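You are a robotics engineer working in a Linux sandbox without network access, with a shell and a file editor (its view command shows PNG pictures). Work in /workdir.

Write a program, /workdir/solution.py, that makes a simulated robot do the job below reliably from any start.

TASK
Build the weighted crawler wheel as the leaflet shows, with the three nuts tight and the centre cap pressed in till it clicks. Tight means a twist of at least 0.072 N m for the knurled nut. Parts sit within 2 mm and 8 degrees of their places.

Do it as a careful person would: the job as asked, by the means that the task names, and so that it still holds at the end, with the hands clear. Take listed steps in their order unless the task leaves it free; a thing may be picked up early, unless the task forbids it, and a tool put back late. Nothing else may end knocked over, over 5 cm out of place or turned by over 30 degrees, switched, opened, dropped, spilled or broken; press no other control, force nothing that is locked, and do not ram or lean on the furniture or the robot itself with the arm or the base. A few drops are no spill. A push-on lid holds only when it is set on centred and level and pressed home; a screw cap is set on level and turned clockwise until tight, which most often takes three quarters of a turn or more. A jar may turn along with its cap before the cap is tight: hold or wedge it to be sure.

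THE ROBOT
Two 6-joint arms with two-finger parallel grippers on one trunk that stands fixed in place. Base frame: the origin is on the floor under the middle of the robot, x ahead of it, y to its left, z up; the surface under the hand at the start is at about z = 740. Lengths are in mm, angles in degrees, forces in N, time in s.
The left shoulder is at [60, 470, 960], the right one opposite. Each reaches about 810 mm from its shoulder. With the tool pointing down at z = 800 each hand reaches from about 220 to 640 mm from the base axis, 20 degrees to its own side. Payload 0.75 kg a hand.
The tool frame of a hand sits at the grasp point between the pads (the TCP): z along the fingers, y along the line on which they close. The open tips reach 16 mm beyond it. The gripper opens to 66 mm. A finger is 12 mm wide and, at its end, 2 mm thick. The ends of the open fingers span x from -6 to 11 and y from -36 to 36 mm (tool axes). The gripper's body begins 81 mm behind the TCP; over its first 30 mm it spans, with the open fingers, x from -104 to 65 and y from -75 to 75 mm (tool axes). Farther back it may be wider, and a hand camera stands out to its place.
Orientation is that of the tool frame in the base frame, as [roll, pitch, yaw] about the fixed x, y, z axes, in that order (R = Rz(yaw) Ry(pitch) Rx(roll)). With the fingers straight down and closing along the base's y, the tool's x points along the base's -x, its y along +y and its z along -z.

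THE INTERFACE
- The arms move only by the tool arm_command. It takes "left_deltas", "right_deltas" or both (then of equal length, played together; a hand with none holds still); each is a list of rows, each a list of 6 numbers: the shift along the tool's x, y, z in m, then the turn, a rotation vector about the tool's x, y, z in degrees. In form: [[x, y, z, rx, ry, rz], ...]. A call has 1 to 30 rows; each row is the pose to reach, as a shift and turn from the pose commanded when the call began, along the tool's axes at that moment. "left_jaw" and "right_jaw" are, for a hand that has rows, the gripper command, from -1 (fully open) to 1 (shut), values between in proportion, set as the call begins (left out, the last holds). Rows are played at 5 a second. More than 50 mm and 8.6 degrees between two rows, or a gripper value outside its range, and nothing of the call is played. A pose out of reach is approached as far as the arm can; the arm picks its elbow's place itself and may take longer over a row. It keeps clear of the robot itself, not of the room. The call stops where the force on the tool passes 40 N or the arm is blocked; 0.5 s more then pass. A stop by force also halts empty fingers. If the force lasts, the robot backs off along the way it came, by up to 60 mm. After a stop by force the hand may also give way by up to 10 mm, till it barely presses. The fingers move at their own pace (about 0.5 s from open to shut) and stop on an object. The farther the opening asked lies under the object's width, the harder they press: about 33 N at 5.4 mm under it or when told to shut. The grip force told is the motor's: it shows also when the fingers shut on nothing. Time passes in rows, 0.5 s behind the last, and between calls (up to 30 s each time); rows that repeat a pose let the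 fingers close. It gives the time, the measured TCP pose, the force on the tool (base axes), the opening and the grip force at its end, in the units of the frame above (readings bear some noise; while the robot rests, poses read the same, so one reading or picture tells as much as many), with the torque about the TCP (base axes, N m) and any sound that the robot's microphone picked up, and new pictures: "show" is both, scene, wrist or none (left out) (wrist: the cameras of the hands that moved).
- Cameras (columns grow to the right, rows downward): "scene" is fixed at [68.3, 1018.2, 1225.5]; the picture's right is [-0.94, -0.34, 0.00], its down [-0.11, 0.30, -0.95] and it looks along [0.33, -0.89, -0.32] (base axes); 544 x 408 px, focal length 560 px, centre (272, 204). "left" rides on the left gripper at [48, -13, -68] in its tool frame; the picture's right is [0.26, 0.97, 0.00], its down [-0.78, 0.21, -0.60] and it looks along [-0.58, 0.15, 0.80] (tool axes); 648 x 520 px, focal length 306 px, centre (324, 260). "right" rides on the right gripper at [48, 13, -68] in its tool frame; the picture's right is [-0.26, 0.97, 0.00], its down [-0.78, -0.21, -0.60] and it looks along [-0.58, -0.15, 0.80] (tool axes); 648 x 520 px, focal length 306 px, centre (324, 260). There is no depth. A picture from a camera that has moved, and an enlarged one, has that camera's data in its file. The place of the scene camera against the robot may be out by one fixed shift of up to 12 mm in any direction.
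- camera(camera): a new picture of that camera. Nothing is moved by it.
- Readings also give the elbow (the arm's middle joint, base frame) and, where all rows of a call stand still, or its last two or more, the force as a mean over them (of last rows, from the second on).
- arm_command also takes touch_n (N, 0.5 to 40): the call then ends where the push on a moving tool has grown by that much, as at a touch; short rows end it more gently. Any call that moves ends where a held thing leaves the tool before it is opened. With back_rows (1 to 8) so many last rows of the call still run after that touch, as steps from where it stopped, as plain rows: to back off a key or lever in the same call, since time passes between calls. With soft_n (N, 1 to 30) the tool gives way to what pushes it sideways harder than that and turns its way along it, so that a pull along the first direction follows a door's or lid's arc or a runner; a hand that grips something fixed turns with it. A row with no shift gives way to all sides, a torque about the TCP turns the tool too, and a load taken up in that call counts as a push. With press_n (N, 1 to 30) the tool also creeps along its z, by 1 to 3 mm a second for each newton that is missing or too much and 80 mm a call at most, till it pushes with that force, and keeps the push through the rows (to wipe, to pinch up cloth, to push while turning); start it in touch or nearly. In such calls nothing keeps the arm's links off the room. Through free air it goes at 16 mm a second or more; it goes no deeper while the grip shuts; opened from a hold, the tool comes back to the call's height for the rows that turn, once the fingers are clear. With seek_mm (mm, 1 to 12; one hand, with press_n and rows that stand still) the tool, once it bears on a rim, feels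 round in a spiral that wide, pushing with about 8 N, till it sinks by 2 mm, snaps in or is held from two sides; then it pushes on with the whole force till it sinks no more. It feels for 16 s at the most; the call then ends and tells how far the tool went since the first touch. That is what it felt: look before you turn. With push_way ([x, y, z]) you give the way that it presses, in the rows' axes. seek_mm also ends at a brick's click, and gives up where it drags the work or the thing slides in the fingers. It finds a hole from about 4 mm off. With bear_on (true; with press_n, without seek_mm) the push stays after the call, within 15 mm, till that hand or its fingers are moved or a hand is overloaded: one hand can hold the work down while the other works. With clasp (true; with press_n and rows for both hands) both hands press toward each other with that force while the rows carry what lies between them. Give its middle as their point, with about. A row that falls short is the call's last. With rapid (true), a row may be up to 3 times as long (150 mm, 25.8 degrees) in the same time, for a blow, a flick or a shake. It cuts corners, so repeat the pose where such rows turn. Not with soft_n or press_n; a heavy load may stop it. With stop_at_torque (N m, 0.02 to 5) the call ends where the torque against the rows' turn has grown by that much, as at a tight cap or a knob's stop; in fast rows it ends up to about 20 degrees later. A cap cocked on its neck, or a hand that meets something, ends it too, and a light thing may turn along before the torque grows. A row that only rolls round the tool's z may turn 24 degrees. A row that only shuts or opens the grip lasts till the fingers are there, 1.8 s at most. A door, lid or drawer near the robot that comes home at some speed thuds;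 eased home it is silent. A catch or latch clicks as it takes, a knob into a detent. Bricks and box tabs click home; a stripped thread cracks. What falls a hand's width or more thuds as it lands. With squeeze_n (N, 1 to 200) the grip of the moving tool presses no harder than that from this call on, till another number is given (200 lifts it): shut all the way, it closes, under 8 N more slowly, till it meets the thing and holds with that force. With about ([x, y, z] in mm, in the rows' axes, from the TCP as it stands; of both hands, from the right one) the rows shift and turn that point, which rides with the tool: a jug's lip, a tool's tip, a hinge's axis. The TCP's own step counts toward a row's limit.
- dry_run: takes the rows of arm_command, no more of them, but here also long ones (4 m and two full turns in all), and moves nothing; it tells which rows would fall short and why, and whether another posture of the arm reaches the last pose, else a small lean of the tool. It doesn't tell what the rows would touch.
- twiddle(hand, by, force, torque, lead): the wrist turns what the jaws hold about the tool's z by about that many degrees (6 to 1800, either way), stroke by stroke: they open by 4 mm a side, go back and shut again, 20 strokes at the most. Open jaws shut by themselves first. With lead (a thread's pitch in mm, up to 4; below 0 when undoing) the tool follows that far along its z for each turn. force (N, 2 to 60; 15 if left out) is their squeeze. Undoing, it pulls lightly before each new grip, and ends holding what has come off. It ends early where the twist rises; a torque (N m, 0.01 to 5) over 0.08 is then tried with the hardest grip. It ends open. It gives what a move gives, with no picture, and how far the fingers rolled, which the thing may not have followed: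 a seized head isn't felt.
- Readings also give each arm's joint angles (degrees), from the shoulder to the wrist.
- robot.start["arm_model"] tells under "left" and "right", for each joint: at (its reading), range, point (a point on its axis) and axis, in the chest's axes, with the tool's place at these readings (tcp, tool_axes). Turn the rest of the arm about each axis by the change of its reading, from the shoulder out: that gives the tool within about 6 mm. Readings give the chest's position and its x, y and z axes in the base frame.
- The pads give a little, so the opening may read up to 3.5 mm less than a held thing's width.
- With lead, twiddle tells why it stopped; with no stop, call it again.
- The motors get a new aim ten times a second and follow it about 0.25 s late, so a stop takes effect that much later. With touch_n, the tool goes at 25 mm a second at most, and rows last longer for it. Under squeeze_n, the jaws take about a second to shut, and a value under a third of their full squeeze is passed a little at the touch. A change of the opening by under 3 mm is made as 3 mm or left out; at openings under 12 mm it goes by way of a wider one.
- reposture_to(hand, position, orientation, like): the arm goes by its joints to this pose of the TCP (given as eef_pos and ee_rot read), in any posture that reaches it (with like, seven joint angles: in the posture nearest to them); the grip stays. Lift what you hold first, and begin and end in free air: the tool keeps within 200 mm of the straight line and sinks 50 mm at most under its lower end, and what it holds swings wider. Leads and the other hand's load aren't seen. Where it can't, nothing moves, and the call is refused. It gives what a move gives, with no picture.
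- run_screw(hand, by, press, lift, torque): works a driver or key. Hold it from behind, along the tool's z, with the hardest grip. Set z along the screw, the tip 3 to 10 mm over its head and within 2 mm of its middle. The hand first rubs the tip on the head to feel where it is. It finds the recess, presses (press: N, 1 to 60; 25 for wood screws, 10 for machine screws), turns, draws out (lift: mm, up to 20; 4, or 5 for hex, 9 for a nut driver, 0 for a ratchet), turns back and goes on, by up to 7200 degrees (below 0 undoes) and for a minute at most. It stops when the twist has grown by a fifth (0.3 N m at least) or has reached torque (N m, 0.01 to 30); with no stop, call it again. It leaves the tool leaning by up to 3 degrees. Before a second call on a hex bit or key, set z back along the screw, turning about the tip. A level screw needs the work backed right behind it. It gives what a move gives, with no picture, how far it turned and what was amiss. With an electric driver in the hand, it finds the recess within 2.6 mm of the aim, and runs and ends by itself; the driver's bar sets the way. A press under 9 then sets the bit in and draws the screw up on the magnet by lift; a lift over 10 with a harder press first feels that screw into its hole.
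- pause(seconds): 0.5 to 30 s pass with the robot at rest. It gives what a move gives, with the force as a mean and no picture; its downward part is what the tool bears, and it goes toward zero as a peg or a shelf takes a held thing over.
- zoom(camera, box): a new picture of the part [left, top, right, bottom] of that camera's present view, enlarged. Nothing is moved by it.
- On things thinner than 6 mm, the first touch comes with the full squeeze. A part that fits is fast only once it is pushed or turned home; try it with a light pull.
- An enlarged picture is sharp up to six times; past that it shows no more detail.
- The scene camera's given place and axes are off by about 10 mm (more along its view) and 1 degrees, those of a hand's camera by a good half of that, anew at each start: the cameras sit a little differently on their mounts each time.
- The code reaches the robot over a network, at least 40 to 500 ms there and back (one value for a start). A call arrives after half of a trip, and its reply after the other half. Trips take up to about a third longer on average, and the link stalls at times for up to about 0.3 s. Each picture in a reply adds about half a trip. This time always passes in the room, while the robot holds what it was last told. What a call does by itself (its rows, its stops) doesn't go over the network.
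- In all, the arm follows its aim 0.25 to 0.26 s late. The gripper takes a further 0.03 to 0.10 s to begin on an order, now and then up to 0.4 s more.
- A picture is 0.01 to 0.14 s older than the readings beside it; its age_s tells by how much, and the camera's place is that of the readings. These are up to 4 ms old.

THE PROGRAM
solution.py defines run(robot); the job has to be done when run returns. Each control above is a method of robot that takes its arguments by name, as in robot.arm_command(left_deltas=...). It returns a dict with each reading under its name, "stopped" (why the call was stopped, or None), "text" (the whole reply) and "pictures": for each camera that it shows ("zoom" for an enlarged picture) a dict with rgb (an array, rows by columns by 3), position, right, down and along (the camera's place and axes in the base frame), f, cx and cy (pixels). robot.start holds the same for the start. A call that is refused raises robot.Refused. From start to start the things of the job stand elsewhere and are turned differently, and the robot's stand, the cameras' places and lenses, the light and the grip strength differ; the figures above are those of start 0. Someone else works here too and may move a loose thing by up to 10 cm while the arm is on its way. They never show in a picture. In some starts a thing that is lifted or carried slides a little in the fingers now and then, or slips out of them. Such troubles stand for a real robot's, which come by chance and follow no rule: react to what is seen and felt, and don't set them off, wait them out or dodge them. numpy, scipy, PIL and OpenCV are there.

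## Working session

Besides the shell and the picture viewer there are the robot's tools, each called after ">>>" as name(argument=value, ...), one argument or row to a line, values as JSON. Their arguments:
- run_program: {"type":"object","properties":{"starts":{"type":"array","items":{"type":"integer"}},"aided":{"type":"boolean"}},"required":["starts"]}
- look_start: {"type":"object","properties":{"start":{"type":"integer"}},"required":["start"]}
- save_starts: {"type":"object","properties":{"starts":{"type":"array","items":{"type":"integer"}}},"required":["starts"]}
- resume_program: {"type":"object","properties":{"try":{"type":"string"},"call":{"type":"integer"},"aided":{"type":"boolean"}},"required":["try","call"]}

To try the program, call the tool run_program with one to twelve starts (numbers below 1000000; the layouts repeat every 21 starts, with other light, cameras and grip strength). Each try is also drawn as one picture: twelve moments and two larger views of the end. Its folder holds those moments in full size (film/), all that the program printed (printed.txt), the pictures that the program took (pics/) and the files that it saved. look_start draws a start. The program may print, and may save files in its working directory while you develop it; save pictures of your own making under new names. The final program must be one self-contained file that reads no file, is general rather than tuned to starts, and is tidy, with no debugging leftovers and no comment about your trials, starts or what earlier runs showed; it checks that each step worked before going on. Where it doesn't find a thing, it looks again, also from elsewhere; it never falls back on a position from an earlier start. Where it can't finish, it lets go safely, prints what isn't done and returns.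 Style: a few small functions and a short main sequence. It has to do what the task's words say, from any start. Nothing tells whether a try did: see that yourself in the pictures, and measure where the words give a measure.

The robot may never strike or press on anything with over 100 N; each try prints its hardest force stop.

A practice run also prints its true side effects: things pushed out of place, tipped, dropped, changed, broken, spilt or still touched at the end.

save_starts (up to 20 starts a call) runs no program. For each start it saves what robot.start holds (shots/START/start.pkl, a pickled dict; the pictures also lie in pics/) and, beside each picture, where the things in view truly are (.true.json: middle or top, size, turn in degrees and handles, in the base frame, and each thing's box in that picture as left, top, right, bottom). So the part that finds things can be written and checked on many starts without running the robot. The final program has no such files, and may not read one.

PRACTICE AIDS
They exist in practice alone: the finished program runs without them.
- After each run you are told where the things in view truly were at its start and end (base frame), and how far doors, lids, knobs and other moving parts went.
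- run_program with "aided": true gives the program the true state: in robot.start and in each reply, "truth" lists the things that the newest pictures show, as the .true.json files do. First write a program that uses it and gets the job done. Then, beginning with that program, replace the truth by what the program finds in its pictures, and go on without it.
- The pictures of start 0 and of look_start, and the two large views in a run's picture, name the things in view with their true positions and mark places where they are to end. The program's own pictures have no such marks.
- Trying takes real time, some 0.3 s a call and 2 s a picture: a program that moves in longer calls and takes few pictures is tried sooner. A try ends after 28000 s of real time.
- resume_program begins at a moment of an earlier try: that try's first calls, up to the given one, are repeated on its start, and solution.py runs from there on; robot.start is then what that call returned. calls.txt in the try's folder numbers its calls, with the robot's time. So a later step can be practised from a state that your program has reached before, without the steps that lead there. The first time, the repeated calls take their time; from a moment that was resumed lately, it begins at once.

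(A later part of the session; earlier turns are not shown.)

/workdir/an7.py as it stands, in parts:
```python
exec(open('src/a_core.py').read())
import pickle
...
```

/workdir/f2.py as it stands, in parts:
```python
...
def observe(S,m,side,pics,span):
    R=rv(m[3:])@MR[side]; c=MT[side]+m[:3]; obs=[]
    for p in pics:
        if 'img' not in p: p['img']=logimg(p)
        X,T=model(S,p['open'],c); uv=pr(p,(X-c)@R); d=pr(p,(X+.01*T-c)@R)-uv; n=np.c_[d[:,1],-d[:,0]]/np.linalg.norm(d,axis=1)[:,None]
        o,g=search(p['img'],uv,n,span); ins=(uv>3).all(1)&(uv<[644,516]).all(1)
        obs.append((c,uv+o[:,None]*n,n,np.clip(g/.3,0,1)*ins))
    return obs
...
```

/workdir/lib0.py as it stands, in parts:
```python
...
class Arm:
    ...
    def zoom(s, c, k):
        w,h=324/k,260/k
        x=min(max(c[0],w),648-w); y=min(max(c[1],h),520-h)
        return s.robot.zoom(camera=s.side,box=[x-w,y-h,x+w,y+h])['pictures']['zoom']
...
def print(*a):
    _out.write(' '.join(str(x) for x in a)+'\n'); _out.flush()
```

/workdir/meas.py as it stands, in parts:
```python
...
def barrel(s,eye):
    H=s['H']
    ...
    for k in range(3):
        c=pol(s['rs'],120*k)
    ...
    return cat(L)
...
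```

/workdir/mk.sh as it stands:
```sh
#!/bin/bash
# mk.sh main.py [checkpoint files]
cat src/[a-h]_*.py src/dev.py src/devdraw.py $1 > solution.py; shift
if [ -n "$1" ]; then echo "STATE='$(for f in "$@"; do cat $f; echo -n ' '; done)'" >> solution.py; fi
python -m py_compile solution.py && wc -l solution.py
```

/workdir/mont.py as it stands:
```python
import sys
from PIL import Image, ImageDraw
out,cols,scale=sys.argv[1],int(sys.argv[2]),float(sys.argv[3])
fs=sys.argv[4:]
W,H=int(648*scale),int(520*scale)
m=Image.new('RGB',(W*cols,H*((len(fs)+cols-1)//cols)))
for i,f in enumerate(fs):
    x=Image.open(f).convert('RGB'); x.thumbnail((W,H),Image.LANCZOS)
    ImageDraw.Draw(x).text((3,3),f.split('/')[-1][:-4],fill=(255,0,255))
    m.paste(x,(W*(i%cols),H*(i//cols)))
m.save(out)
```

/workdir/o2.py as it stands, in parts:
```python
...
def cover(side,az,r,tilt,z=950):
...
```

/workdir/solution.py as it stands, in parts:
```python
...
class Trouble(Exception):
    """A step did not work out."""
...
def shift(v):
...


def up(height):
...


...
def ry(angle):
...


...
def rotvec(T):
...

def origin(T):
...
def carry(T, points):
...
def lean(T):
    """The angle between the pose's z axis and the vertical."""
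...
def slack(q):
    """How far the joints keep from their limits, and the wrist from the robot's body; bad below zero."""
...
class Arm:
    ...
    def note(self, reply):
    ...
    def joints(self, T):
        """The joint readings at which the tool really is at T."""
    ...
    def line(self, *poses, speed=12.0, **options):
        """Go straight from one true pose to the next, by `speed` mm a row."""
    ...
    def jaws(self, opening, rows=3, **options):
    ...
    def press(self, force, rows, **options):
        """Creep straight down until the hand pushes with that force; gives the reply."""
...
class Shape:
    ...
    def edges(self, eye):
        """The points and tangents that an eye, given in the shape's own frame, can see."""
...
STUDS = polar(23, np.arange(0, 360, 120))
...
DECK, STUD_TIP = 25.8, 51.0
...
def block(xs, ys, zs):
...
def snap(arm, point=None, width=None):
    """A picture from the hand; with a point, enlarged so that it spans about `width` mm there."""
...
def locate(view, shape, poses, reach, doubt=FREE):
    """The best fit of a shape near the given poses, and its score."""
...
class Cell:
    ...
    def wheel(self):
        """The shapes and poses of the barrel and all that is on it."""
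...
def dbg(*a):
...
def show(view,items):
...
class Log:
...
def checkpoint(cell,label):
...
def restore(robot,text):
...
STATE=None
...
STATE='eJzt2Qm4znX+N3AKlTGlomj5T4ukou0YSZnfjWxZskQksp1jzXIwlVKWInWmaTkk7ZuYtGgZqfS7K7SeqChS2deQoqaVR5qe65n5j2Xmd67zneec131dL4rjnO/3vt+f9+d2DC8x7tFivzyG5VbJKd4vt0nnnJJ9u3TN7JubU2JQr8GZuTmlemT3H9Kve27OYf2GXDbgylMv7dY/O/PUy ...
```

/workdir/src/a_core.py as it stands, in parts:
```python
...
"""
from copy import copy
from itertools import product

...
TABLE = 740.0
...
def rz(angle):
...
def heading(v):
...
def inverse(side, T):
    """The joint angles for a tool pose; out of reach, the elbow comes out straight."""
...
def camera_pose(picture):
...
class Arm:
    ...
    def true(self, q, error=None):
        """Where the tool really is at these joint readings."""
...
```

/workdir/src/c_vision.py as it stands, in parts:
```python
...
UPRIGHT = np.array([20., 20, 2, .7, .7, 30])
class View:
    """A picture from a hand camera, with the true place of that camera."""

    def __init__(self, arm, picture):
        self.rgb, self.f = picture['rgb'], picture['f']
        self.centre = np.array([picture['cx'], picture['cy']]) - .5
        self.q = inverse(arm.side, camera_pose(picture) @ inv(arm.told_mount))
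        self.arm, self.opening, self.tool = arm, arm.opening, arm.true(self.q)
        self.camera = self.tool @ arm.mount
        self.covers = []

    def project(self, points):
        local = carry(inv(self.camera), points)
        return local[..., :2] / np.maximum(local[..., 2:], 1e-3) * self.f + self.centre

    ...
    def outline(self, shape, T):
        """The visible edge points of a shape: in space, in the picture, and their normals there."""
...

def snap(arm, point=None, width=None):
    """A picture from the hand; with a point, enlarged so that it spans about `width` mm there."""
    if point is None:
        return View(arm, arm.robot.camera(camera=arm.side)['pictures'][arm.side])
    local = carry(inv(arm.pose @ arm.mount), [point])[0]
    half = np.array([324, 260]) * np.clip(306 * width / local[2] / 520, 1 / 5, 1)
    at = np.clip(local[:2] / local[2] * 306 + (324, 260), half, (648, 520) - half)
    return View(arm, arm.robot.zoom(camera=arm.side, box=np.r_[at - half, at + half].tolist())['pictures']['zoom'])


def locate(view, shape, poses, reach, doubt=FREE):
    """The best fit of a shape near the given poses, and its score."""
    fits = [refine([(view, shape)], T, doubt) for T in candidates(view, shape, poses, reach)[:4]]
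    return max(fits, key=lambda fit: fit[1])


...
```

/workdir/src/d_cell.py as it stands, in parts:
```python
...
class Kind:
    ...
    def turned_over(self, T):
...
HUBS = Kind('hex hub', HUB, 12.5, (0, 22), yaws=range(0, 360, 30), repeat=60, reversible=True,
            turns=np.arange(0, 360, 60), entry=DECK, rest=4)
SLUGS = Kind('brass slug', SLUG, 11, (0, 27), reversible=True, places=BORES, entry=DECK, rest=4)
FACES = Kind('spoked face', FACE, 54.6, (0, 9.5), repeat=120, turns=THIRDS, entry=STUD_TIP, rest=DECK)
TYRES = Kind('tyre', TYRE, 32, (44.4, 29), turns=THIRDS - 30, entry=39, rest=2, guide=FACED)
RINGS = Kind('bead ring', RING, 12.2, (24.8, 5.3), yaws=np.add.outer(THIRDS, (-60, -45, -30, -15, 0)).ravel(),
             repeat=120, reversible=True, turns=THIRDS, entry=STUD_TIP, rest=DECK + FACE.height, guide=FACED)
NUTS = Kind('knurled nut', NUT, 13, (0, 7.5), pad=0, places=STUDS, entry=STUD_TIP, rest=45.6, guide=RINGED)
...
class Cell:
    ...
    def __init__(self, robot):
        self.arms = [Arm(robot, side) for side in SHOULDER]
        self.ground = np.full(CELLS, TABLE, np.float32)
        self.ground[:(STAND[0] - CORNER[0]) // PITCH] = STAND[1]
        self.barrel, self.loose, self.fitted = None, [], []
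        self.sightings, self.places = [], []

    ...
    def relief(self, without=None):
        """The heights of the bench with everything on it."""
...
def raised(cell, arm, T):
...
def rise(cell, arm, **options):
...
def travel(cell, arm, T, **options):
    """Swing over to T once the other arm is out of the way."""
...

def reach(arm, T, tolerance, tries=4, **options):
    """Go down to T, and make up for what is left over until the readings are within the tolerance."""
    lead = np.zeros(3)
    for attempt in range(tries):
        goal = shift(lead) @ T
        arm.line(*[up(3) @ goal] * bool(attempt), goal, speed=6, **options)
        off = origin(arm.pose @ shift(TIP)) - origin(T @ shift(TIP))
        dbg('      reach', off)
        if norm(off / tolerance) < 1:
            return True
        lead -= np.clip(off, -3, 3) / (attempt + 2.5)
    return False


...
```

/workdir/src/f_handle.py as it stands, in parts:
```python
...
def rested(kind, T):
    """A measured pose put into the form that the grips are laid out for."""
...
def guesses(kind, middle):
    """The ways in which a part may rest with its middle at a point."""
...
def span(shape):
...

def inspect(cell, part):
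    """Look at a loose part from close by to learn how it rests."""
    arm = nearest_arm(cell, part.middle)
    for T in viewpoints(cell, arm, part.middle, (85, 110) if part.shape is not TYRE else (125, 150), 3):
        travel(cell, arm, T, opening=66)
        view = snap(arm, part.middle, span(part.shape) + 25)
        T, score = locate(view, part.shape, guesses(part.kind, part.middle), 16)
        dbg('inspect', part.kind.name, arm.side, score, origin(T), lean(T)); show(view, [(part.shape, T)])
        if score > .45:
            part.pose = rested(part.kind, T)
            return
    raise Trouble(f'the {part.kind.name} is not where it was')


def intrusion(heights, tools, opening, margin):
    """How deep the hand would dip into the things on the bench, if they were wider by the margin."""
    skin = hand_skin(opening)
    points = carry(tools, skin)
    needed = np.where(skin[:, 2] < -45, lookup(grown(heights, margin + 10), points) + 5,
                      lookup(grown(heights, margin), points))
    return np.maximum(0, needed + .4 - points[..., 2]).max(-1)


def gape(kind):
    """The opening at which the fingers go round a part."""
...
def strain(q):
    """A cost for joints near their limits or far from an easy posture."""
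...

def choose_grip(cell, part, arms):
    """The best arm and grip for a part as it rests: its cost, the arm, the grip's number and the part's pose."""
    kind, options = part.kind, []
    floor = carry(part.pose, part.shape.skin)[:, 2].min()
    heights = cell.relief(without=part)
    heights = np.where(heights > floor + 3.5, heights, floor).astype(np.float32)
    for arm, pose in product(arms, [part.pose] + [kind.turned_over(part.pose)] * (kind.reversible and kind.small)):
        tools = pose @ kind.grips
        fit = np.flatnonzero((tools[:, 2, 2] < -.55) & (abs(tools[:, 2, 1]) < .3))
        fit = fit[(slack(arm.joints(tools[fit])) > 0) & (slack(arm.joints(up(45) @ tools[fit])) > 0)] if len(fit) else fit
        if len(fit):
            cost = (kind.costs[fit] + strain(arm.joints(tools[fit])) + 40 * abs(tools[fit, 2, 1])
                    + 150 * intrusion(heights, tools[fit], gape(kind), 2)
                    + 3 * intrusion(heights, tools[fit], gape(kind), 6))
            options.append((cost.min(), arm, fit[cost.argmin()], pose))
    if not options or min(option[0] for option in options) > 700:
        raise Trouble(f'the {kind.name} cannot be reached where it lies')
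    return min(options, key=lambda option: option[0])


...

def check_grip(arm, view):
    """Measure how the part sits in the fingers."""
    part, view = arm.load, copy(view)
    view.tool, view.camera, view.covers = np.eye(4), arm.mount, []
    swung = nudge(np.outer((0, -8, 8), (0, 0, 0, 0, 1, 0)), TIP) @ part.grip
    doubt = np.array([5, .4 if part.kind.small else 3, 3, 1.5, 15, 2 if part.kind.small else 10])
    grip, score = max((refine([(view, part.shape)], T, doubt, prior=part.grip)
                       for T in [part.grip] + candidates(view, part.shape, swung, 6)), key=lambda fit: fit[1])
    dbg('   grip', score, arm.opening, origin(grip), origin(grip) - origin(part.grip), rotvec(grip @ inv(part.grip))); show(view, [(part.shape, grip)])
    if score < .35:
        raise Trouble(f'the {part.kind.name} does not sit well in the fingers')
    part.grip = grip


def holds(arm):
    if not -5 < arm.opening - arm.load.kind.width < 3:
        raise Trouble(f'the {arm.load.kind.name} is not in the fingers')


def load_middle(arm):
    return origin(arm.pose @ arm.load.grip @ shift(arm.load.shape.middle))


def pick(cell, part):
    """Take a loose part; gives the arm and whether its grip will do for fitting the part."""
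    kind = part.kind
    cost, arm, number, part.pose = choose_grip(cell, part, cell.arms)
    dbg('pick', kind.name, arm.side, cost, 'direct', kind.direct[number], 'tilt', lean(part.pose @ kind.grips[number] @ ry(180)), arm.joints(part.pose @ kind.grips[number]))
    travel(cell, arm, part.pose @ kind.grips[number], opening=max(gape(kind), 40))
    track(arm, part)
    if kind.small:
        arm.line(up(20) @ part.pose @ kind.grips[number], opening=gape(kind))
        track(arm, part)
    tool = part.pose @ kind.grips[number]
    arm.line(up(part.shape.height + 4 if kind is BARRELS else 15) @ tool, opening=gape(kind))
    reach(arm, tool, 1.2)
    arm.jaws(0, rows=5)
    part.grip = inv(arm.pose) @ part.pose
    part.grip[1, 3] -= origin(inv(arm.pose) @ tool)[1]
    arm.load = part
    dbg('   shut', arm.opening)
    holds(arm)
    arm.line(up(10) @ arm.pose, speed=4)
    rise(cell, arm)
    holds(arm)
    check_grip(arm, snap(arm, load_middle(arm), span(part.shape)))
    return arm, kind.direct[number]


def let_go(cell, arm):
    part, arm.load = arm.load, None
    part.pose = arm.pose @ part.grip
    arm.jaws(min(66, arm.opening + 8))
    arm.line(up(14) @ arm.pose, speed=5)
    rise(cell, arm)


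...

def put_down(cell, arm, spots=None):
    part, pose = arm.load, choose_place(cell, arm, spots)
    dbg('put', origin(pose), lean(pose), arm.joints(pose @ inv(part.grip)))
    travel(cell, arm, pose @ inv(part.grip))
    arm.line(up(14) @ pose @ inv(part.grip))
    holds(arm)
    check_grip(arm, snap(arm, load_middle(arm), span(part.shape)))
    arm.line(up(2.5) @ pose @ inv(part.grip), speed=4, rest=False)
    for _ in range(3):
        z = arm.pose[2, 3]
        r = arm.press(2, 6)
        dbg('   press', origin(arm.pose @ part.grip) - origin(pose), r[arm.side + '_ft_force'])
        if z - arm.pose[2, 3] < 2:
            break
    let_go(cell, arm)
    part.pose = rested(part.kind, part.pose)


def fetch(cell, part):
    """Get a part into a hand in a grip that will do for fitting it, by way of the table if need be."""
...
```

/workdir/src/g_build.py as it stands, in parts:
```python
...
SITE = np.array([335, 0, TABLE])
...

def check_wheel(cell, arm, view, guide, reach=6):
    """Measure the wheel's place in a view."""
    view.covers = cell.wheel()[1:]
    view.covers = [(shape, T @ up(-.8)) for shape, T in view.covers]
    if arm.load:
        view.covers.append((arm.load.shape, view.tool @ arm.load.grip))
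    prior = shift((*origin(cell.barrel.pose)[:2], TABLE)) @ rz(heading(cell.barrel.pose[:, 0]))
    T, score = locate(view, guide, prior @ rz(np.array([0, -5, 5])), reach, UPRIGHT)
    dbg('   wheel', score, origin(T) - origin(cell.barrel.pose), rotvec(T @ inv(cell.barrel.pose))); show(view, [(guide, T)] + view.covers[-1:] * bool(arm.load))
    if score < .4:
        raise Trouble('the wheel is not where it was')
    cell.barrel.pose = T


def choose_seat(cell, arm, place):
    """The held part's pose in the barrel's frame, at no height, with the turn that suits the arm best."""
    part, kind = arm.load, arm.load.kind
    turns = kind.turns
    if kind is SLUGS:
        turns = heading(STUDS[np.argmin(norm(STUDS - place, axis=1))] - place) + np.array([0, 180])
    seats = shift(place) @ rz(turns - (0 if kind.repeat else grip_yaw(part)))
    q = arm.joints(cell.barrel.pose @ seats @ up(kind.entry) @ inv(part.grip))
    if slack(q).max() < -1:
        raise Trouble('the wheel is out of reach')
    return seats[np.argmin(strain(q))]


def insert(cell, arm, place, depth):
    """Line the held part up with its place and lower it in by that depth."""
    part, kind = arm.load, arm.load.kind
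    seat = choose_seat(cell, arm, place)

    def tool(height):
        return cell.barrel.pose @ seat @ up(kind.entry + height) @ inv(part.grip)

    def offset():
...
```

```bash
cd /workdir
python - <<'EOF'
s=open('src/f_handle.py').read()
i=s.index('def inspect('); j=s.index('def intrusion')
s=s[:i]+'''def observe(arm, part):
    """Measure how a loose part rests; tells whether it was seen."""
    view = snap(arm, part.middle, span(part.shape) + 20)
    T, score = locate(view, part.shape, guesses(part.kind, part.middle), 14)
    dbg('   observe', part.kind.name, arm.side, score, origin(T), origin(T) - origin(part.pose), lean(T)); show(view, [(part.shape, T)])
    if score > .45:
        part.pose = rested(part.kind, T)
    return score > .45


'''+s[j:]
i=s.index('def choose_grip'); j=s.index('def check_grip')
s=s[:i]+'''def choose_grip(cell, part, whim):
    """The best arm and grip for a part as it rests; `whim` stirs the choice. Gives the arm and the grip's number."""
    kind, options = part.kind, []
    floor = carry(part.pose, part.shape.skin)[:, 2].min()
    heights = cell.relief(without=part)
    heights = np.where(heights > floor + 3.5, heights, floor).astype(np.float32)
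    for arm, pose in product(cell.arms, [part.pose] + [kind.turned_over(part.pose)] * (kind.reversible and kind.small)):
        tools = pose @ kind.grips
        q = arm.joints(tools)
        fit = np.flatnonzero((tools[:, 2, 2] < -.55) & (abs(tools[:, 2, 1]) < .3) & (slack(q) > 0)
                             & (slack(arm.joints(up(45) @ tools)) > 0))
        cost = (kind.costs[fit] + strain(q[fit]) + 40 * abs(tools[fit, 2, 1]) + .03 * norm(q[fit] - arm.q, axis=1)
                + 150 * intrusion(heights, tools[fit], gape(kind), 2) + 3 * intrusion(heights, tools[fit], gape(kind), 6)
                + 8 * np.sin(np.radians(q[fit, 5] + 137 * whim)) * bool(whim))
        options += [(cost[k], arm, fit[k], pose) for k in np.argsort(cost)[:1] if cost[k] < 700]
    if not options:
        raise Trouble(f'the {kind.name} cannot be reached where it lies')
    cost, arm, number, part.pose = min(options, key=lambda option: option[0])
    dbg('grip for', kind.name, arm.side, cost, 'direct', kind.direct[number], 'tilt', lean(part.pose @ kind.grips[number] @ ry(180)), arm.joints(part.pose @ kind.grips[number]))
    return arm, number


def hover(cell, part):
    """Bring a hand over a part and measure it from there; gives the arm and the number of the grip to use."""
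    misses = 0
    arm, number = choose_grip(cell, part, cell.setbacks)
    for _ in range(5):
        travel(cell, arm, part.pose @ part.kind.grips[number], opening=max(gape(part.kind), 44))
        seen, looker = observe(arm, part), arm
        misses += not seen
        if misses > 1:
            break
        arm, number = choose_grip(cell, part, cell.setbacks + misses)
        change = inv(arm.pose) @ part.pose @ part.kind.grips[number]
        if seen and arm is looker and lean(change) < 11 and norm(rotvec(change)) < 35:
            return arm, number
    raise Trouble(f'the {part.kind.name} is not where it was')


'''+s[j:]
i=s.index('def pick('); j=s.index('def let_go')
s=s[:i]+'''def pick(cell, part):
    """Take a loose part; gives the arm and whether its grip will do for fitting the part."""
    arm, number = hover(cell, part)
    tool = part.pose @ part.kind.grips[number]
    arm.line(raised(cell, arm, tool), up(12) @ tool, opening=gape(part.kind))
    reach(arm, tool, np.array([1.5, 1.5, 1.3]))
    arm.jaws(0, rows=4)
    part.grip = inv(arm.pose) @ part.pose
    part.grip[1, 3] -= origin(inv(arm.pose) @ tool)[1]
    arm.load = part
    dbg('   shut', arm.opening)
    holds(arm)
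    arm.line(up(5) @ arm.pose, up(12) @ arm.pose, raised(cell, arm, up(13) @ arm.pose))
    holds(arm)
    return arm, part.kind.direct[number]


'''+s[j:]
s=s.replace("        inspect(cell, part)\n","")
s=s.replace('''    arm.line(up(14) @ arm.pose, speed=5)
    rise(cell, arm)
''','''    arm.line(up(5) @ arm.pose, up(12) @ arm.pose, raised(cell, arm, up(30) @ arm.pose))
''')
s=s.replace('''    arm.line(up(14) @ pose @ inv(part.grip))
    holds(arm)
    check_grip(arm, snap(arm, load_middle(arm), span(part.shape)))
    arm.line(up(2.5) @ pose @ inv(part.grip), speed=4, rest=False)
    for _ in range(3):
        z = arm.pose[2, 3]
        r = arm.press(2, 6)
        dbg('   press', origin(arm.pose @ part.grip) - origin(pose), r[arm.side + '_ft_force'])
        if z - arm.pose[2, 3] < 2:
            break
''','''    holds(arm)
    check_grip(arm, snap(arm, load_middle(arm), span(part.shape)))
    arm.line(*up(np.array([14, 8, 3])) @ pose @ inv(part.grip), rest=False)
    sink(arm, 2, 12)
    dbg('   down', origin(arm.pose @ part.grip) - origin(pose))
''')
s=s.replace('''def put_down(''','''def sink(arm, force, most):
    """Creep down by about `most` mm, or until something bears the hand; gives how far it went."""
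    start = last = arm.pose[2, 3]
    while True:
        r = arm.press(force, 4)
        dbg('      sink', start - arm.pose[2, 3], r[arm.side + '_ft_force'], arm.opening)
        if start - arm.pose[2, 3] > most or last - arm.pose[2, 3] < .5:
            return start - arm.pose[2, 3]
        last = arm.pose[2, 3]


def put_down(''')
s=s.replace("return np.maximum(0, needed + .4 - points[..., 2]).max(-1)","return (needed + .4 - points[..., 2]).max(-1, initial=0)")
open('src/f_handle.py','w').write(s)
s=open('src/d_cell.py').read()
s=s.replace("self.sightings, self.places = [], []","self.sightings, self.places, self.setbacks = [], [], 0").replace("entry=DECK, rest=4)\nFACES","entry=DECK, rest=3.5)\nFACES")
s=s.replace("hold=(44.4, 29)","").replace("(44.4, 29)","(44.4, 31)")
open('src/d_cell.py','w').write(s)
s=open('src/g_build.py').read()
s=s.replace("            inspect(cell, part)\n","")
i=s.index('def insert(')
s=s[:i]+'''def line_up(cell, arm, place, attempt):
    """Measure the held part against the wheel and bring it just over its place; gives its seat."""
    part, kind = arm.load, arm.load.kind
    seat = choose_seat(cell, arm, place)

    def tool(height):
        return cell.barrel.pose @ seat @ up(height) @ inv(part.grip)

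    if attempt and kind.small:
        arm.line(tool(kind.entry + 8))
    else:
        travel(cell, arm, tool(STUD_TIP + 10) @ shift((0 if kind.small else 30, 0, 0)))
    holds(arm)
    view = snap(arm, (load_middle(arm) + origin(cell.barrel.pose @ up(kind.entry))) / 2, max(100, span(part.shape)))
    check_grip(arm, view)
    check_wheel(cell, arm, view, kind.guide)
    over = [] if attempt and kind.small else [tool(STUD_TIP + 10)]
    reach(arm, tool(kind.entry + 2.5), np.array([.7, .7, 2.2]), over + [tool(kind.entry + 6)], rest=False)
    return seat


def offset(cell, arm, seat):
    return origin(inv(cell.barrel.pose @ seat) @ arm.pose @ arm.load.grip)


def insert(cell, arm, place, depth):
    """Line the held part up with its place and lower it in by that depth."""
    kind = arm.load.kind
    for attempt in range(6):
        seat = line_up(cell, arm, place, attempt)
        dbg('   start', offset(cell, arm, seat))
        sink(arm, 2, offset(cell, arm, seat)[2] - kind.entry + min(depth, 3))
        dbg('   sunk', offset(cell, arm, seat))
        if offset(cell, arm, seat)[2] < kind.entry - min(depth, 2.5):
            if depth > 3:
                arm.line(up(kind.entry - depth - offset(cell, arm, seat)[2]) @ arm.pose, speed=3, rest=False)
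                dbg('   deep', offset(cell, arm, seat))
            return seat
        arm.line(up(6) @ arm.pose)
    raise Trouble(f'the {kind.name} does not go into its place')


def check_seated(cell, arm, kind, seat):
    view = snap(arm, origin(cell.barrel.pose @ up(DECK)), 100 if kind is not TYRES else 150)
    show(view, [(kind.shape, cell.barrel.pose @ seat @ up(kind.rest))])


def fit_part(cell, kind, place, depth):
    part = min((p for p in cell.loose if p.kind is kind), key=lambda p: norm(p.middle - SITE))
    arm = fetch(cell, part)
    seat = insert(cell, arm, place, depth)
    if kind is FACES:
        sink(arm, 4, 10)
        dbg('   seated', offset(cell, arm, seat))
    let_go(cell, arm)
    cell.loose.remove(part)
    cell.fitted.append((kind, seat @ up(kind.rest)))
    check_seated(cell, arm, kind, seat)
'''
open('src/g_build.py','w').write(s)
s=open('src/d_cell.py').read()
s=s.replace("def reach(arm, T, tolerance, tries=4, **options):","def reach(arm, T, tolerance, way, **options):").replace("for attempt in range(tries):\n        goal = shift(lead) @ T\n        arm.line(*[up(3) @ goal] * bool(attempt), goal, speed=6, **options)","for attempt in range(5):\n        goal = shift(lead) @ T\n        arm.line(*([up(3) @ goal] if attempt else way), goal, **options)")
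s=s.replace("lead -= np.clip(off, -3, 3) / (attempt + 2.5)","lead -= np.clip(off, -3, 3) / (attempt + 3)")
open('src/d_cell.py','w').write(s)
s=open('src/f_handle.py').read()
s=s.replace('''    arm.line(raised(cell, arm, tool), up(12) @ tool, opening=gape(part.kind))
    reach(arm, tool, np.array([1.5, 1.5, 1.3]))
''','''    arm.line(raised(cell, arm, tool), up(14) @ tool, opening=gape(part.kind))
    reach(arm, tool, np.array([1.6, 1.6, 1.4]), [up(8) @ tool, up(3) @ tool])
''')
open('src/f_handle.py','w').write(s)
EOF
cat > t5.py <<'EOF'
def run(robot):
    robot=Log(robot); c=restore(robot,STATE); c.setbacks=0
    try:
        for k,d in[(FACES,20),(TYRES,21),(RINGS,8)]:
            if any(f[0] is k for f in c.fitted): continue
            fit_part(c,k,k.places[0],d); checkpoint(c,k.name.split()[-1])
        part=min((p for p in c.loose if p.kind is NUTS),key=lambda p:norm(p.middle-SITE))
        arm=fetch(c,part); seat=line_up(c,arm,STUDS[0],0); checkpoint(c,'nutover')
        dbg(offset(c,arm,seat)); sink(arm,2,8); dbg(offset(c,arm,seat))
        show(snap(arm,load_middle(arm),50),[])
        for i in range(3):
            r=arm.note(robot.twiddle(hand=arm.side,by=720,force=15,lead=.7,torque=.05)); dbg(r['text'],offset(c,arm,seat))
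            show(snap(arm,load_middle(arm),50),[])
    except Exception: dbg(traceback.format_exc())
EOF
./mk.sh t5.py runs/016_start21/ck_0214_fit3.txt
```

```text
1146 solution.py
```

>>> resume_program(
  try="016_start21",
  call=214,
  aided=true,
)

```text
start 21: the program ran to its end; ended at 441 s after 10 calls; force stops 0; side effects: bl face is still touched; picture: runs/017_start21/film.png
truly, at the start (base frame, mm): wheel barrel middle [568.0, -83.0, 765.0], turned -81.0 degrees; brass slug middle [506.0, 118.0, 762.0], turned -89.0 degrees; brass slug middle [533.0, -192.0, 755.0], turned 91.0 degrees; brass slug middle [550.0, 63.0, 762.0], turned 147.0 degrees; brass slug middle [514.0, -154.0, 755.0], turned 52.0 degrees; brass slug middle [584.0, 31.0, 762.0], turned 30.0 degrees; brass slug middle [477.0, -70.0, 755.0], turned -99.0 degrees; hex hub middle [600.0, 144.0, 760.0], turned 173.0 degrees; spoked face middle [466.0, 282.0, 747.0], turned -108.0 degrees; crawler tyre middle [590.0, -288.0, 768.0], turned -86.0 degrees; bead ring middle [464.0, -288.0, 757.0], turned -92.0 degrees; knurled nut middle [436.0, -503.0, 745.0], turned 152.0 degrees; knurled nut middle [316.0, -277.0, 745.0], turned 169.0 degrees; knurled nut middle [279.0, -330.0, 745.0], turned -46.0 degrees; centre cap middle [437.0, -445.0, 755.0], turned 78.0 degrees; wheel tyre board middle [530.0, -345.0, 747.0], turned -92.0 degrees
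truly, at the end (base frame, mm): wheel barrel middle [336.0, 0.0, 765.0], turned -61.0 degrees; brass slug middle [328.0, 15.0, 759.0], turned -25.0 degrees; brass slug middle [533.0, -192.0, 755.0], turned 91.0 degrees; brass slug middle [550.0, 63.0, 762.0], turned 147.0 degrees; brass slug middle [514.0, -154.0, 755.0], turned 52.0 degrees; brass slug middle [584.0, 31.0, 762.0], turned 30.0 degrees; brass slug middle [345.0, 15.0, 759.0], turned -157.0 degrees; hex hub middle [336.0, 0.0, 757.0], turned 119.0 degrees; spoked face middle [336.0, 29.0, 811.0], turned 179.0 degrees; crawler tyre middle [590.0, -288.0, 768.0], turned -86.0 degrees; bead ring middle [464.0, -288.0, 757.0], turned -92.0 degrees; knurled nut middle [436.0, -503.0, 745.0], turned 152.0 degrees; knurled nut middle [316.0, -277.0, 745.0], turned 169.0 degrees; knurled nut middle [279.0, -330.0, 745.0], turned -46.0 degrees; centre cap middle [437.0, -445.0, 755.0], turned 78.0 degrees; wheel weight board middle [536.0, 108.0, 747.0], turned -89.0 degrees
```

```bash
cd /workdir; cat runs/017_start21/dbg.txt | cut -c1-200; cat > mo.sh <<'EOF'
#!/bin/bash
# mo.sh cols scale files...
c=$1; s=$2; shift; shift; python mont.py v/a.png $c $s "$@"
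EOF
chmod +x mo.sh; ./mo.sh 3 .8 runs/017_start21/o_*.jpg
```

```text
[214 0s c1] grip for spoked face left -33.18 direct True tilt 0.00 [-24.78  36.75  95.49  -0.04  46.44 -11.26]
[217 424s c1]    observe spoked face left 0.84 [462.23 284.98 737.94] [-3.85 -0.86 -2.06] 0.30
[217 424s c1] grip for spoked face left -35.39 direct True tilt 0.00 [-25.11  36.58  96.36  -0.04  45.73  -9.15]
[219 429s c1]       reach [-1.09  1.33 -0.78]
[220 431s c1]       reach [1.14 0.21 0.17]
[221 433s c1]    shut 54.00
[224 440s c1]    grip 0.81 54.00 [ 4.69 -0.06 20.59] [-0.22 -0.06 -0.98] [0.2  0.59 0.03]
[224 440s c1]    wheel 0.00 [-6.73  2.97 -4.52] [ 0.29 -0.38 -0.  ]
[224 440s c1] Traceback (most recent call last):
  File "solution.py", line 1137, in run
    fit_part(c,k,k.places[0],d); checkpoint(c,k.name.split()[-1])
    ~~~~~~~~^^^^^^^^^^^^^^^^^^^
  File "solution.py", line 1065, in fit_part
    seat = insert(cell, arm, place, depth)
  File "solution.py", line 1044, in insert
    seat = line_up(cell, arm, place, attempt)
  File "solution.py", line 1030, in line_up
    check_wheel(cell, arm, view, kind.guide)
    ~~~~~~~~~~~^^^^^^^^^^^^^^^^^^^^^^^^^^^^^
  File "solution.py", line 998, in check_wheel
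    raise Trouble('the wheel is not where it was')
<run_path>.Trouble: the wheel is not where it was
```

View /workdir/v/a.png

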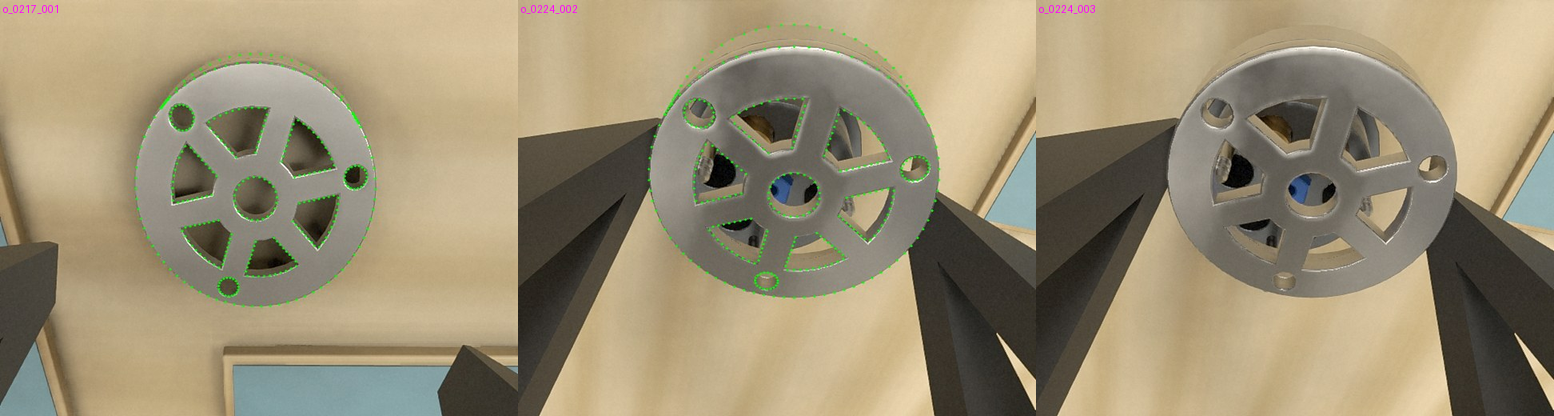

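```bash
cd /workdir && python - <<'EOF'
s=open('src/c_vision.py').read()
i=s.index('    """A picture from a hand camera'); j=s.index('    def project')
s=s[:i]+'''    """What a hand camera sees, or would see, at some joint readings."""

    def __init__(self, arm, q, rgb=None, f=306, cx=324, cy=260):
        self.rgb, self.f, self.centre = rgb, f, np.array([cx, cy]) - .5
        self.arm, self.q, self.opening, self.tool = arm, q, arm.opening, arm.true(q)
        self.camera = self.tool @ arm.mount
        self.covers = []

'''+s[j:]
i=s.index('def snap('); j=s.index('def locate')
s=s[:i]+'''def snap(arm, point=None, width=None):
    """A picture from the hand; with a point, enlarged so that it spans about `width` mm there."""
    if point is None:
        picture = arm.robot.camera(camera=arm.side)['pictures'][arm.side]
    else:
        local = carry(inv(arm.pose @ arm.mount), [point])[0]
        half = np.array([324, 260]) * np.clip(306 * width / local[2] / 520, 1 / 5, 1)
        at = np.clip(local[:2] / local[2] * 306 + (324, 260), half, (648, 520) - half)
        picture = arm.robot.zoom(camera=arm.side, box=np.r_[at - half, at + half].tolist())['pictures']['zoom']
    q = inverse(arm.side, camera_pose(picture) @ inv(arm.told_mount))
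    return View(arm, q, *(picture[key] for key in ('rgb', 'f', 'cx', 'cy')))


'''+s[j:]
open('src/c_vision.py','w').write(s)

s=open('src/f_handle.py').read()
s=s.replace('''def check_grip(arm, view):
    """Measure how the part sits in the fingers."""
    part, view = arm.load, copy(view)
    view.tool, view.camera, view.covers = np.eye(4), arm.mount, []
''','''def check_grip(arm):
    """Measure how the part sits in the fingers."""
    holds(arm)
    part = arm.load
    view = snap(arm, origin(arm.pose @ part.grip @ shift(part.shape.middle)), span(part.shape))
    view.tool, view.camera = np.eye(4), arm.mount
''')
s=s.replace('''def load_middle(arm):
    return origin(arm.pose @ arm.load.grip @ shift(arm.load.shape.middle))


''','').replace('''    holds(arm)
    check_grip(arm, snap(arm, load_middle(arm), span(part.shape)))
''','''    check_grip(arm)
''')
open('src/f_handle.py','w').write(s)
s=open('src/a_core.py').read().replace("from copy import copy\n","")
open('src/a_core.py','w').write(s)

s=open('src/g_build.py').read()
i=s.index('def check_wheel'); j=s.index('def choose_seat')
s=s[:i]+'''def cover(cell, view):
    """Tell a view about the parts that may hide the wheel's edges."""
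    view.covers = [(shape, T @ up(-.8)) for shape, T in cell.wheel()[1:]]
    if view.arm.load:
        view.covers.append((view.arm.load.shape, view.tool @ view.arm.load.grip))
    return view


def vantage(cell, arm, T, guide):
    """A pose beside T from which the camera sees much of the wheel past the fingers and their load."""
    def worth(step):
        q = arm.joints(T @ shift(step))
        seen = len(cover(cell, View(arm, q)).outline(guide, cell.barrel.pose)[0])
        return seen / len(guide.fixed) - norm(step) / 400 - (slack(q) < 0)

    return T @ shift(max(block(range(-60, 31, 10), range(-90, 91, 15), [0]), key=worth))


def check_wheel(cell, arm, guide, reach=8):
    """Measure the wheel's place."""
    view = cover(cell, snap(arm, origin(cell.barrel.pose @ up(guide.height - 15)), 90))
    prior = shift((*origin(cell.barrel.pose)[:2], TABLE)) @ rz(heading(cell.barrel.pose[:, 0]))
    T, score = locate(view, guide, prior @ rz(np.array([0, -5, 5])), reach, UPRIGHT)
    dbg('   wheel', score, origin(T) - origin(cell.barrel.pose), rotvec(T @ inv(cell.barrel.pose))); show(view, [(guide, T)])
    if score < .4:
        raise Trouble('the wheel is not where it was')
    cell.barrel.pose = T


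'''+s[j:]
i=s.index('    if attempt and kind.small:\n        arm.line'); j=s.index("    over = []")
s=s[:i]+'''    if attempt and kind.small:
        arm.line(tool(kind.entry + 8))
    else:
        travel(cell, arm, vantage(cell, arm, raised(cell, arm, tool(STUD_TIP)), kind.guide))
    check_grip(arm)
    check_wheel(cell, arm, kind.guide)
'''+s[j:]
open('src/g_build.py','w').write(s)
EOF
sed -i 's/load_middle(arm)/origin(arm.pose@arm.load.grip)/' t5.py
./mk.sh t5.py runs/016_start21/ck_0214_fit3.txt; cat > off2.py <<'EOF'
import sys,os
os.chdir('/tmp'); exec(open('/workdir/solution.py').read())
class R: start={}; Refused=Exception
rb=Log(R()); c=restore(rb,STATE); c.setbacks=0
for p in c.loose[4:]:
        arm,n=choose_grip(c,p,0); arm.load=p; p.grip=inv(p.kind.grips[n]); arm.opening=p.kind.width-1; t=time.time()
        seat=choose_seat(c,arm,p.kind.places[0]); T=raised(c,arm,c.barrel.pose@seat@up(STUD_TIP)@inv(p.grip)); V=vantage(c,arm,T,p.kind.guide)
        print(p.kind.name,origin(inv(T)@V),len(cover(c,View(arm,arm.joints(V))).outline(p.kind.guide,c.barrel.pose)[0])/len(p.kind.guide.fixed),time.time()-t); arm.load=None
EOF
python off2.py
```

```text
1156 solution.py
spoked face [-40. -45.  -0.] 1.0553846153846154 0.4572281837463379
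tyre [ 10. -90.   0.] 1.0222841225626742 0.4672582149505615
bead ring [-20. -45.   0.] 1.0278551532033426 0.459491491317749
knurled nut [ -0. -15.   0.] 1.049792531120332 0.41457247734069824
knurled nut [  0. -15.   0.] 1.049792531120332 0.40749311447143555
knurled nut [  0. -15.   0.] 1.049792531120332 0.4082033634185791
centre cap [-20. -15.  -0.] 1.0501392757660166 0.4762845039367676
```

```bash
cd /workdir && sed -i 's|return seen / len(guide.fixed) - norm(step) / 400|return min(.7, seen / len(guide.fixed)) - norm(step) / 400|' src/g_build.py && ./mk.sh t5.py runs/016_start21/ck_0214_fit3.txt; python off2.py
```

```text
1156 solution.py
spoked face [-20.  30.   0.] 0.7230769230769231 0.37973451614379883
tyre [-20. -60.   0.] 0.7019498607242339 0.4081747531890869
bead ring [-20.  -0.   0.] 0.713091922005571 0.39578700065612793
knurled nut [0. 0. 0.] 0.979253112033195 0.34949827194213867
knurled nut [0. 0. 0.] 0.979253112033195 0.3547956943511963
knurled nut [0. 0. 0.] 0.979253112033195 0.3573939800262451
centre cap [0. 0. 0.] 0.7688022284122563 0.4363229274749756
```

>>> resume_program(
  try="016_start21",
  call=214,
  aided=true,
)

```text
start 21: the program ran to its end; ended at 727 s after 120 calls; force stops 0; side effects: bl nut1 is still touched; picture: runs/018_start21/film.png
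truly, at the start (base frame, mm): wheel barrel middle [568.0, -83.0, 765.0], turned -81.0 degrees; brass slug middle [506.0, 118.0, 762.0], turned -89.0 degrees; brass slug middle [533.0, -192.0, 755.0], turned 91.0 degrees; brass slug middle [550.0, 63.0, 762.0], turned 147.0 degrees; brass slug middle [514.0, -154.0, 755.0], turned 52.0 degrees; brass slug middle [584.0, 31.0, 762.0], turned 30.0 degrees; brass slug middle [477.0, -70.0, 755.0], turned -99.0 degrees; hex hub middle [600.0, 144.0, 760.0], turned 173.0 degrees; spoked face middle [466.0, 282.0, 747.0], turned -108.0 degrees; crawler tyre middle [590.0, -288.0, 768.0], turned -86.0 degrees; bead ring middle [464.0, -288.0, 757.0], turned -92.0 degrees; knurled nut middle [436.0, -503.0, 745.0], turned 152.0 degrees; knurled nut middle [316.0, -277.0, 745.0], turned 169.0 degrees; knurled nut middle [279.0, -330.0, 745.0], turned -46.0 degrees; centre cap middle [437.0, -445.0, 755.0], turned 78.0 degrees; wheel tyre board middle [530.0, -345.0, 747.0], turned -92.0 degrees
truly, at the end (base frame, mm): wheel barrel middle [340.0, 4.0, 766.0], turned -62.0 degrees; brass slug middle [332.0, 19.0, 760.0], turned -26.0 degrees; brass slug middle [533.0, -192.0, 755.0], turned 91.0 degrees; brass slug middle [550.0, 63.0, 762.0], turned 147.0 degrees; brass slug middle [514.0, -154.0, 755.0], turned 52.0 degrees; brass slug middle [584.0, 31.0, 762.0], turned 30.0 degrees; brass slug middle [349.0, 19.0, 759.0], turned -158.0 degrees; hex hub middle [340.0, 4.0, 757.0], turned 118.0 degrees; spoked face middle [340.0, 4.0, 773.0], turned 178.0 degrees; crawler tyre middle [340.0, 4.0, 762.0], turned 2.0 degrees; bead ring middle [339.0, 4.0, 783.0], turned -62.0 degrees; knurled nut middle [360.0, 15.0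, 795.0], turned -32.0 degrees; knurled nut middle [279.0, -330.0, 745.0], turned -46.0 degrees; wheel weight board middle [536.0, 108.0, 747.0], turned -89.0 degrees; yellow phase lead middle [603.0, 407.0, 750.0]; blue phase lead middle [604.0, 317.0, 750.0]
```

```bash
cd /workdir; cat runs/018_start21/dbg.txt | cut -c1-200
```

```text
[214 0s c1] grip for spoked face left -33.18 direct True tilt 0.00 [-24.78  36.75  95.49  -0.04  46.44 -11.26]
[217 424s c1]    observe spoked face left 0.85 [462.26 285.03 737.88] [-3.82 -0.81 -2.12] 0.37
[217 424s c1] grip for spoked face left -35.39 direct True tilt 0.00 [-25.1   36.58  96.36  -0.04  45.73  -9.15]
[219 429s c1]       reach [-0.38  0.89  0.17]
[220 431s c1]    shut 54.00
[223 439s c1]    grip 0.86 54.00 [ 3.18 -0.01 20.65] [-0.46 -0.03 -0.9 ] [0.03 0.54 0.04]
[224 439s c2]    wheel 0.80 [0.27 1.04 0.37] [ 0.13 -0.11 -0.29]
[225 442s c2]       reach [-1.64 -0.27 -2.45]
[226 444s c2]       reach [-1.68  0.99 -2.52]
[227 445s c2]       reach [-1.37  1.22 -2.41]
[228 447s c2]       reach [-0.58  0.86 -2.04]
[229 448s c2]       reach [-0.83  1.95 -2.29]
[229 448s c2]    start [ 0.23  2.15 51.2 ]
[230 450s c2]       sink 1.62 [-6.4, 8.6, 4.4] 54.00
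[231 451s c2]       sink 6.02 [-1.9, 0.4, 3.8] 54.00
[231 451s c2]    sunk [-0.01  0.76 45.17]
[232 453s c2]    deep [ 0.25  1.16 27.76]
[233 455s c2]       sink 2.31 [-0.1, 0.4, 9.9] 54.00
[234 456s c2]       sink 2.31 [-2.3, 3.0, 7.6] 54.00
[234 456s c2]    seated [ 0.12  0.41 25.44]
[238 462s c2] ==== checkpoint face 461.90
[238 462s c2] grip for tyre right -33.03 direct True tilt 0.00 [23.67 53.38 56.02 -0.25 71.28 -7.82]
[242 471s c2]    observe tyre right 0.71 [ 592.19 -285.82  746.28] [ 2.1  -1.66 -2.72] 0.27
[242 471s c2] grip for tyre right -35.61 direct True tilt 0.00 [23.44 53.94 55.46 -0.25 71.28 -8.01]
[244 476s c2]       reach [-0.76  1.15  1.58]
[245 477s c2]       reach [-0.06  0.25 -1.62]
[246 479s c2]       reach [-0.09  0.05 -1.62]
[247 481s c2]       reach [-2.17 -0.62 -4.01]
[248 482s c2]       reach [-1.88 -0.73 -1.81]
[249 484s c2]    shut 31.50
[252 492s c3]    grip 0.72 31.50 [  2.33 -44.5   40.27] [ 0.36 -0.02 -0.91] [ 0.36 -0.17  0.14]
[253 492s c3]    wheel 0.87 [ 0.6   0.79 -0.95] [-0.77 -0.15  0.16]
[254 496s c3]       reach [ 1.08 -1.06 -0.65]
[255 498s c3]       reach [-1.17 -2.39 -3.04]
[256 499s c3]       reach [-0.05 -0.3  -0.94]
[256 499s c3]    start [-0.48  0.06 40.34]
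[257 501s c3]       sink 3.59 [0.2, 2.0, 3.0] 31.50
[258 502s c3]       sink 5.38 [1.3, 1.8, 7.1] 31.50
[258 502s c3]    sunk [ 1.54 -0.85 35.28]
[259 505s c3]    deep [ 2.6  -1.15 15.06]
[263 510s c3] ==== checkpoint tyre 510.50
[263 510s c3] grip for bead ring right -33.31 direct True tilt 0.00 [ 27.46  33.73  99.44  -0.25  47.44 -34.03]
[266 514s c3]    observe bead ring right 0.89 [ 465.07 -285.19  753.37] [ 0.98 -1.04 -0.73] 0.43
[266 514s c3] grip for bead ring right -34.74 direct True tilt 0.00 [ 27.31  33.98  99.15  -0.25  47.49 -32.49]
[268 519s c3]       reach [-0.9  -0.37 -0.13]
[269 521s c3]    shut 11.80
[272 527s c4]    grip 0.77 11.80 [  3.77 -24.53  16.7 ] [ 0.81  0.25 -0.4 ] [-0.17  0.45  0.21]
[273 527s c4]    wheel 0.81 [ 1.86  1.43 -0.2 ] [-0.09 -0.68 -0.37]
[274 530s c4]       reach [-0.32 -0.91 -2.54]
[275 531s c4]       reach [-1.15 -2.3  -2.53]
[276 533s c4]       reach [-0.64 -0.18 -1.34]
[277 534s c4]       reach [0.43 0.21 0.17]
[277 534s c4]    start [ 0.52  0.04 53.72]
[278 536s c4]       sink 2.89 [0.4, 1.2, 5.4] 11.80
[279 537s c4]       sink 3.19 [1.2, 1.9, 6.5] 11.80
[279 537s c4]    sunk [ 0.9   0.53 50.56]
[284 543s c4]    grip 0.79 11.80 [  3.82 -24.45  16.57] [ 0.05  0.09 -0.14] [0.01 0.22 0.17]
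[285 543s c5]    wheel 0.86 [ 0.32  0.37 -0.13] [ 0.27 -0.03  0.11]
[286 546s c5]       reach [ 0.17 -1.02 -1.78]
[287 547s c5]       reach [-1.11 -2.29 -3.18]
[288 549s c5]       reach [ 0.01 -1.4  -1.47]
[289 550s c5]       reach [ 0.43 -0.27 -0.37]
[289 550s c5]    start [ 0.21 -0.5  53.12]
[290 552s c5]       sink 1.99 [-1.0, -0.6, 7.9] 11.80
[291 553s c5]       sink 2.19 [-3.8, -5.4, 5.9] 11.80
[291 553s c5]    sunk [ 1.2   0.39 51.  ]
[296 560s c5]    grip 0.78 11.80 [  3.78 -24.52  16.66] [-0.04 -0.07  0.09] [-0.12 -0.03 -0.08]
[297 560s c5]    wheel 0.83 [-0.57  0.08  0.22] [-0.24  0.08 -0.58]
[298 562s c5]       reach [ 0.88 -0.29 -0.96]
[299 564s c5]       reach [-0.37 -1.31 -1.85]
[300 565s c5]       reach [-1.02 -1.54 -2.15]
[301 567s c5]       reach [ 0.07 -0.87 -1.85]
[302 568s c5]       reach [-0.06 -0.45 -1.35]
[302 568s c5]    start [-0.27 -0.35 52.11]
[303 570s c5]       sink 3.20 [-0.4, 0.5, 4.1] 11.80
[304 571s c5]       sink 8.90 [-0.2, 0.2, 3.2] 11.80
[304 571s c5]    sunk [-0.26  0.26 43.22]
[305 572s c5]    deep [-0.35  0.31 40.15]
[309 578s c5] ==== checkpoint ring 578.10
[309 578s c6] grip for knurled nut right -33.16 direct True tilt 0.00 [ 37.35  22.21 126.51  -0.25  31.82  -9.14]
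[312 583s c6]    observe knurled nut right 0.81 [ 317.08 -275.51  738.52] [ 0.99 -2.35 -0.98] 1.79
[312 583s c6] grip for knurled nut right -35.25 direct True tilt 0.00 [ 36.91  22.3  126.69  -0.25  31.55  -9.56]
[314 588s c6]       reach [0.23 0.11 0.06]
[315 589s c6]    shut 11.80
[318 596s c6]    grip 0.83 11.80 [ 1.1  -0.16 18.58] [ 0.74 -0.25 -0.79] [ 0.9  -0.72  0.01]
[319 596s c6]    wheel 0.68 [-0.43  1.3  -0.53] [ 1.21 -1.05  0.53]
[320 599s c6]       reach [-0.74  0.95 -0.36]
[321 600s c6]       reach [-1.23 -1.44 -2.95]
[322 602s c6]       reach [-0.4  -1.75 -3.36]
[323 603s c6]       reach [-0.52 -1.77 -2.15]
[324 605s c6]       reach [-0.4  -1.78 -2.05]
[325 606s c6] ==== checkpoint nutover 606.00
[325 606s c6] [-0.88 -1.64 51.45]
[326 608s c6]       sink 1.60 [-7.4, -11.6, 6.6] 11.00
[327 609s c6]       sink 1.70 [-1.9, -4.4, 6.1] 11.00
[327 609s c6] [-0.08 -1.31 49.73]
[329 644s c7]    # twiddle the arm has no room for the strokes ['fingers rolled: 153.0', 'strokes: 5', 'stopped: the arm has no room for the strokes']
[329 644s c7] clock: 644.3
left_eef_pos: [343.8, 396.2, 952.7]
left_ee_rot: [-180.0, 1.4, 167.5]
left_ft_force: [0.1, -0.1, 0.3]
left_moment: [0.02, 0.02, 0.03]
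left_opening: 61.9
left_gripper_force: 0.1
left_joint angles: [14.6, -9.2, 0.0, 121.4, -0.1, 66.4, 2.1]
left_elbow: [70.1, 466.9, 1266.1]
right_eef_pos: [356.7, 11.4, 808.9]
right_ee_rot: [180.0, 1.6, 80.4]
right_ft_force: [2.8, 4.4, -0.3]
right_moment: [-0.01, 0.04, 0.04]
right_opening: 11.8
right_gripper_force: 13.1
right_joint angles: [58.6, 55.0, 0.0, 49.4, -0.6, 77.1, 158.3]
right_elbow: [205.9, -230.9, 1083.0]
chest position: [0.0, -0.0, 960.0]
chest axes: [[1.0, 0.0, 0.0], [0.0, 1.0, 0.0], [0.0, 0.0, 1.0]]
fingers rolled: 153.0
strokes: 5
stopped: the arm has no room for the strokes [ 0.18 -1.22 49.67]
[331 700s c7]    # twiddle the force on the tool changed by as much as was asked; the commanded pose is now the measured one ['stopped: the force on the tool changed by as much as was asked; the comma
[331 700s c7] clock: 699.5
left_eef_pos: [343.8, 396.2, 952.7]
left_ee_rot: [-180.0, 1.4, 167.5]
left_ft_force: [0.1, -0.1, 0.2]
left_moment: [-0.02, 0.01, 0.02]
left_opening: 61.9
left_gripper_force: 0.1
left_joint angles: [14.6, -9.2, 0.0, 121.4, -0.1, 66.4, 2.1]
left_elbow: [70.1, 466.9, 1266.1]
right_eef_pos: [358.5, 13.0, 802.6]
right_ee_rot: [180.0, 1.3, 63.7]
right_ft_force: [-2.1, -2.5, 0.0]
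right_moment: [0.21, -0.17, 0.04]
right_opening: 66.1
right_gripper_force: 0.1
right_joint angles: [58.3, 56.0, 0.0, 48.7, -0.1, 76.5, 174.6]
right_elbow: [208.0, -230.1, 1078.0]
chest position: [0.0, -0.0, 960.0]
chest axes: [[1.0, 0.0, 0.0], [0.0, 1.0, 0.0], [0.0, 0.0, 1.0]]
stopped: the force on the tool changed by as much as was asked; the commanded pose is now the measured one
fingers rolled: 1.0
strokes: 2 [ 2.38 -0.05 43.34]
[333 726s c7]    # twiddle the arm has no room for the strokes ['fingers rolled: 41.0', 'strokes: 3', 'stopped: the arm has no room for the strokes']
[333 726s c7] clock: 726.2
left_eef_pos: [343.8, 396.2, 952.7]
left_ee_rot: [-180.0, 1.4, 167.5]
left_ft_force: [0.6, 0.2, 0.4]
left_moment: [0.01, -0.01, 0.01]
left_opening: 61.9
left_gripper_force: 0.0
left_joint angles: [14.6, -9.2, 0.0, 121.4, -0.1, 66.4, 2.1]
left_elbow: [70.1, 466.9, 1266.1]
right_eef_pos: [359.9, 12.4, 803.2]
right_ee_rot: [179.9, 1.3, 63.0]
right_ft_force: [-6.1, -8.8, -0.3]
right_moment: [0.18, -0.24, 0.02]
right_opening: 12.2
right_gripper_force: 16.2
right_joint angles: [58.2, 55.9, 0.0, 48.7, -0.2, 76.6, 175.2]
right_elbow: [208.2, -230.2, 1079.0]
chest position: [0.0, -0.0, 960.0]
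chest axes: [[1.0, 0.0, 0.0], [0.0, 1.0, 0.0], [0.0, 0.0, 1.0]]
fingers rolled: 41.0
strokes: 3
stopped: the arm has no room for the strokes [ 3.65 -0.99 43.9 ]
```

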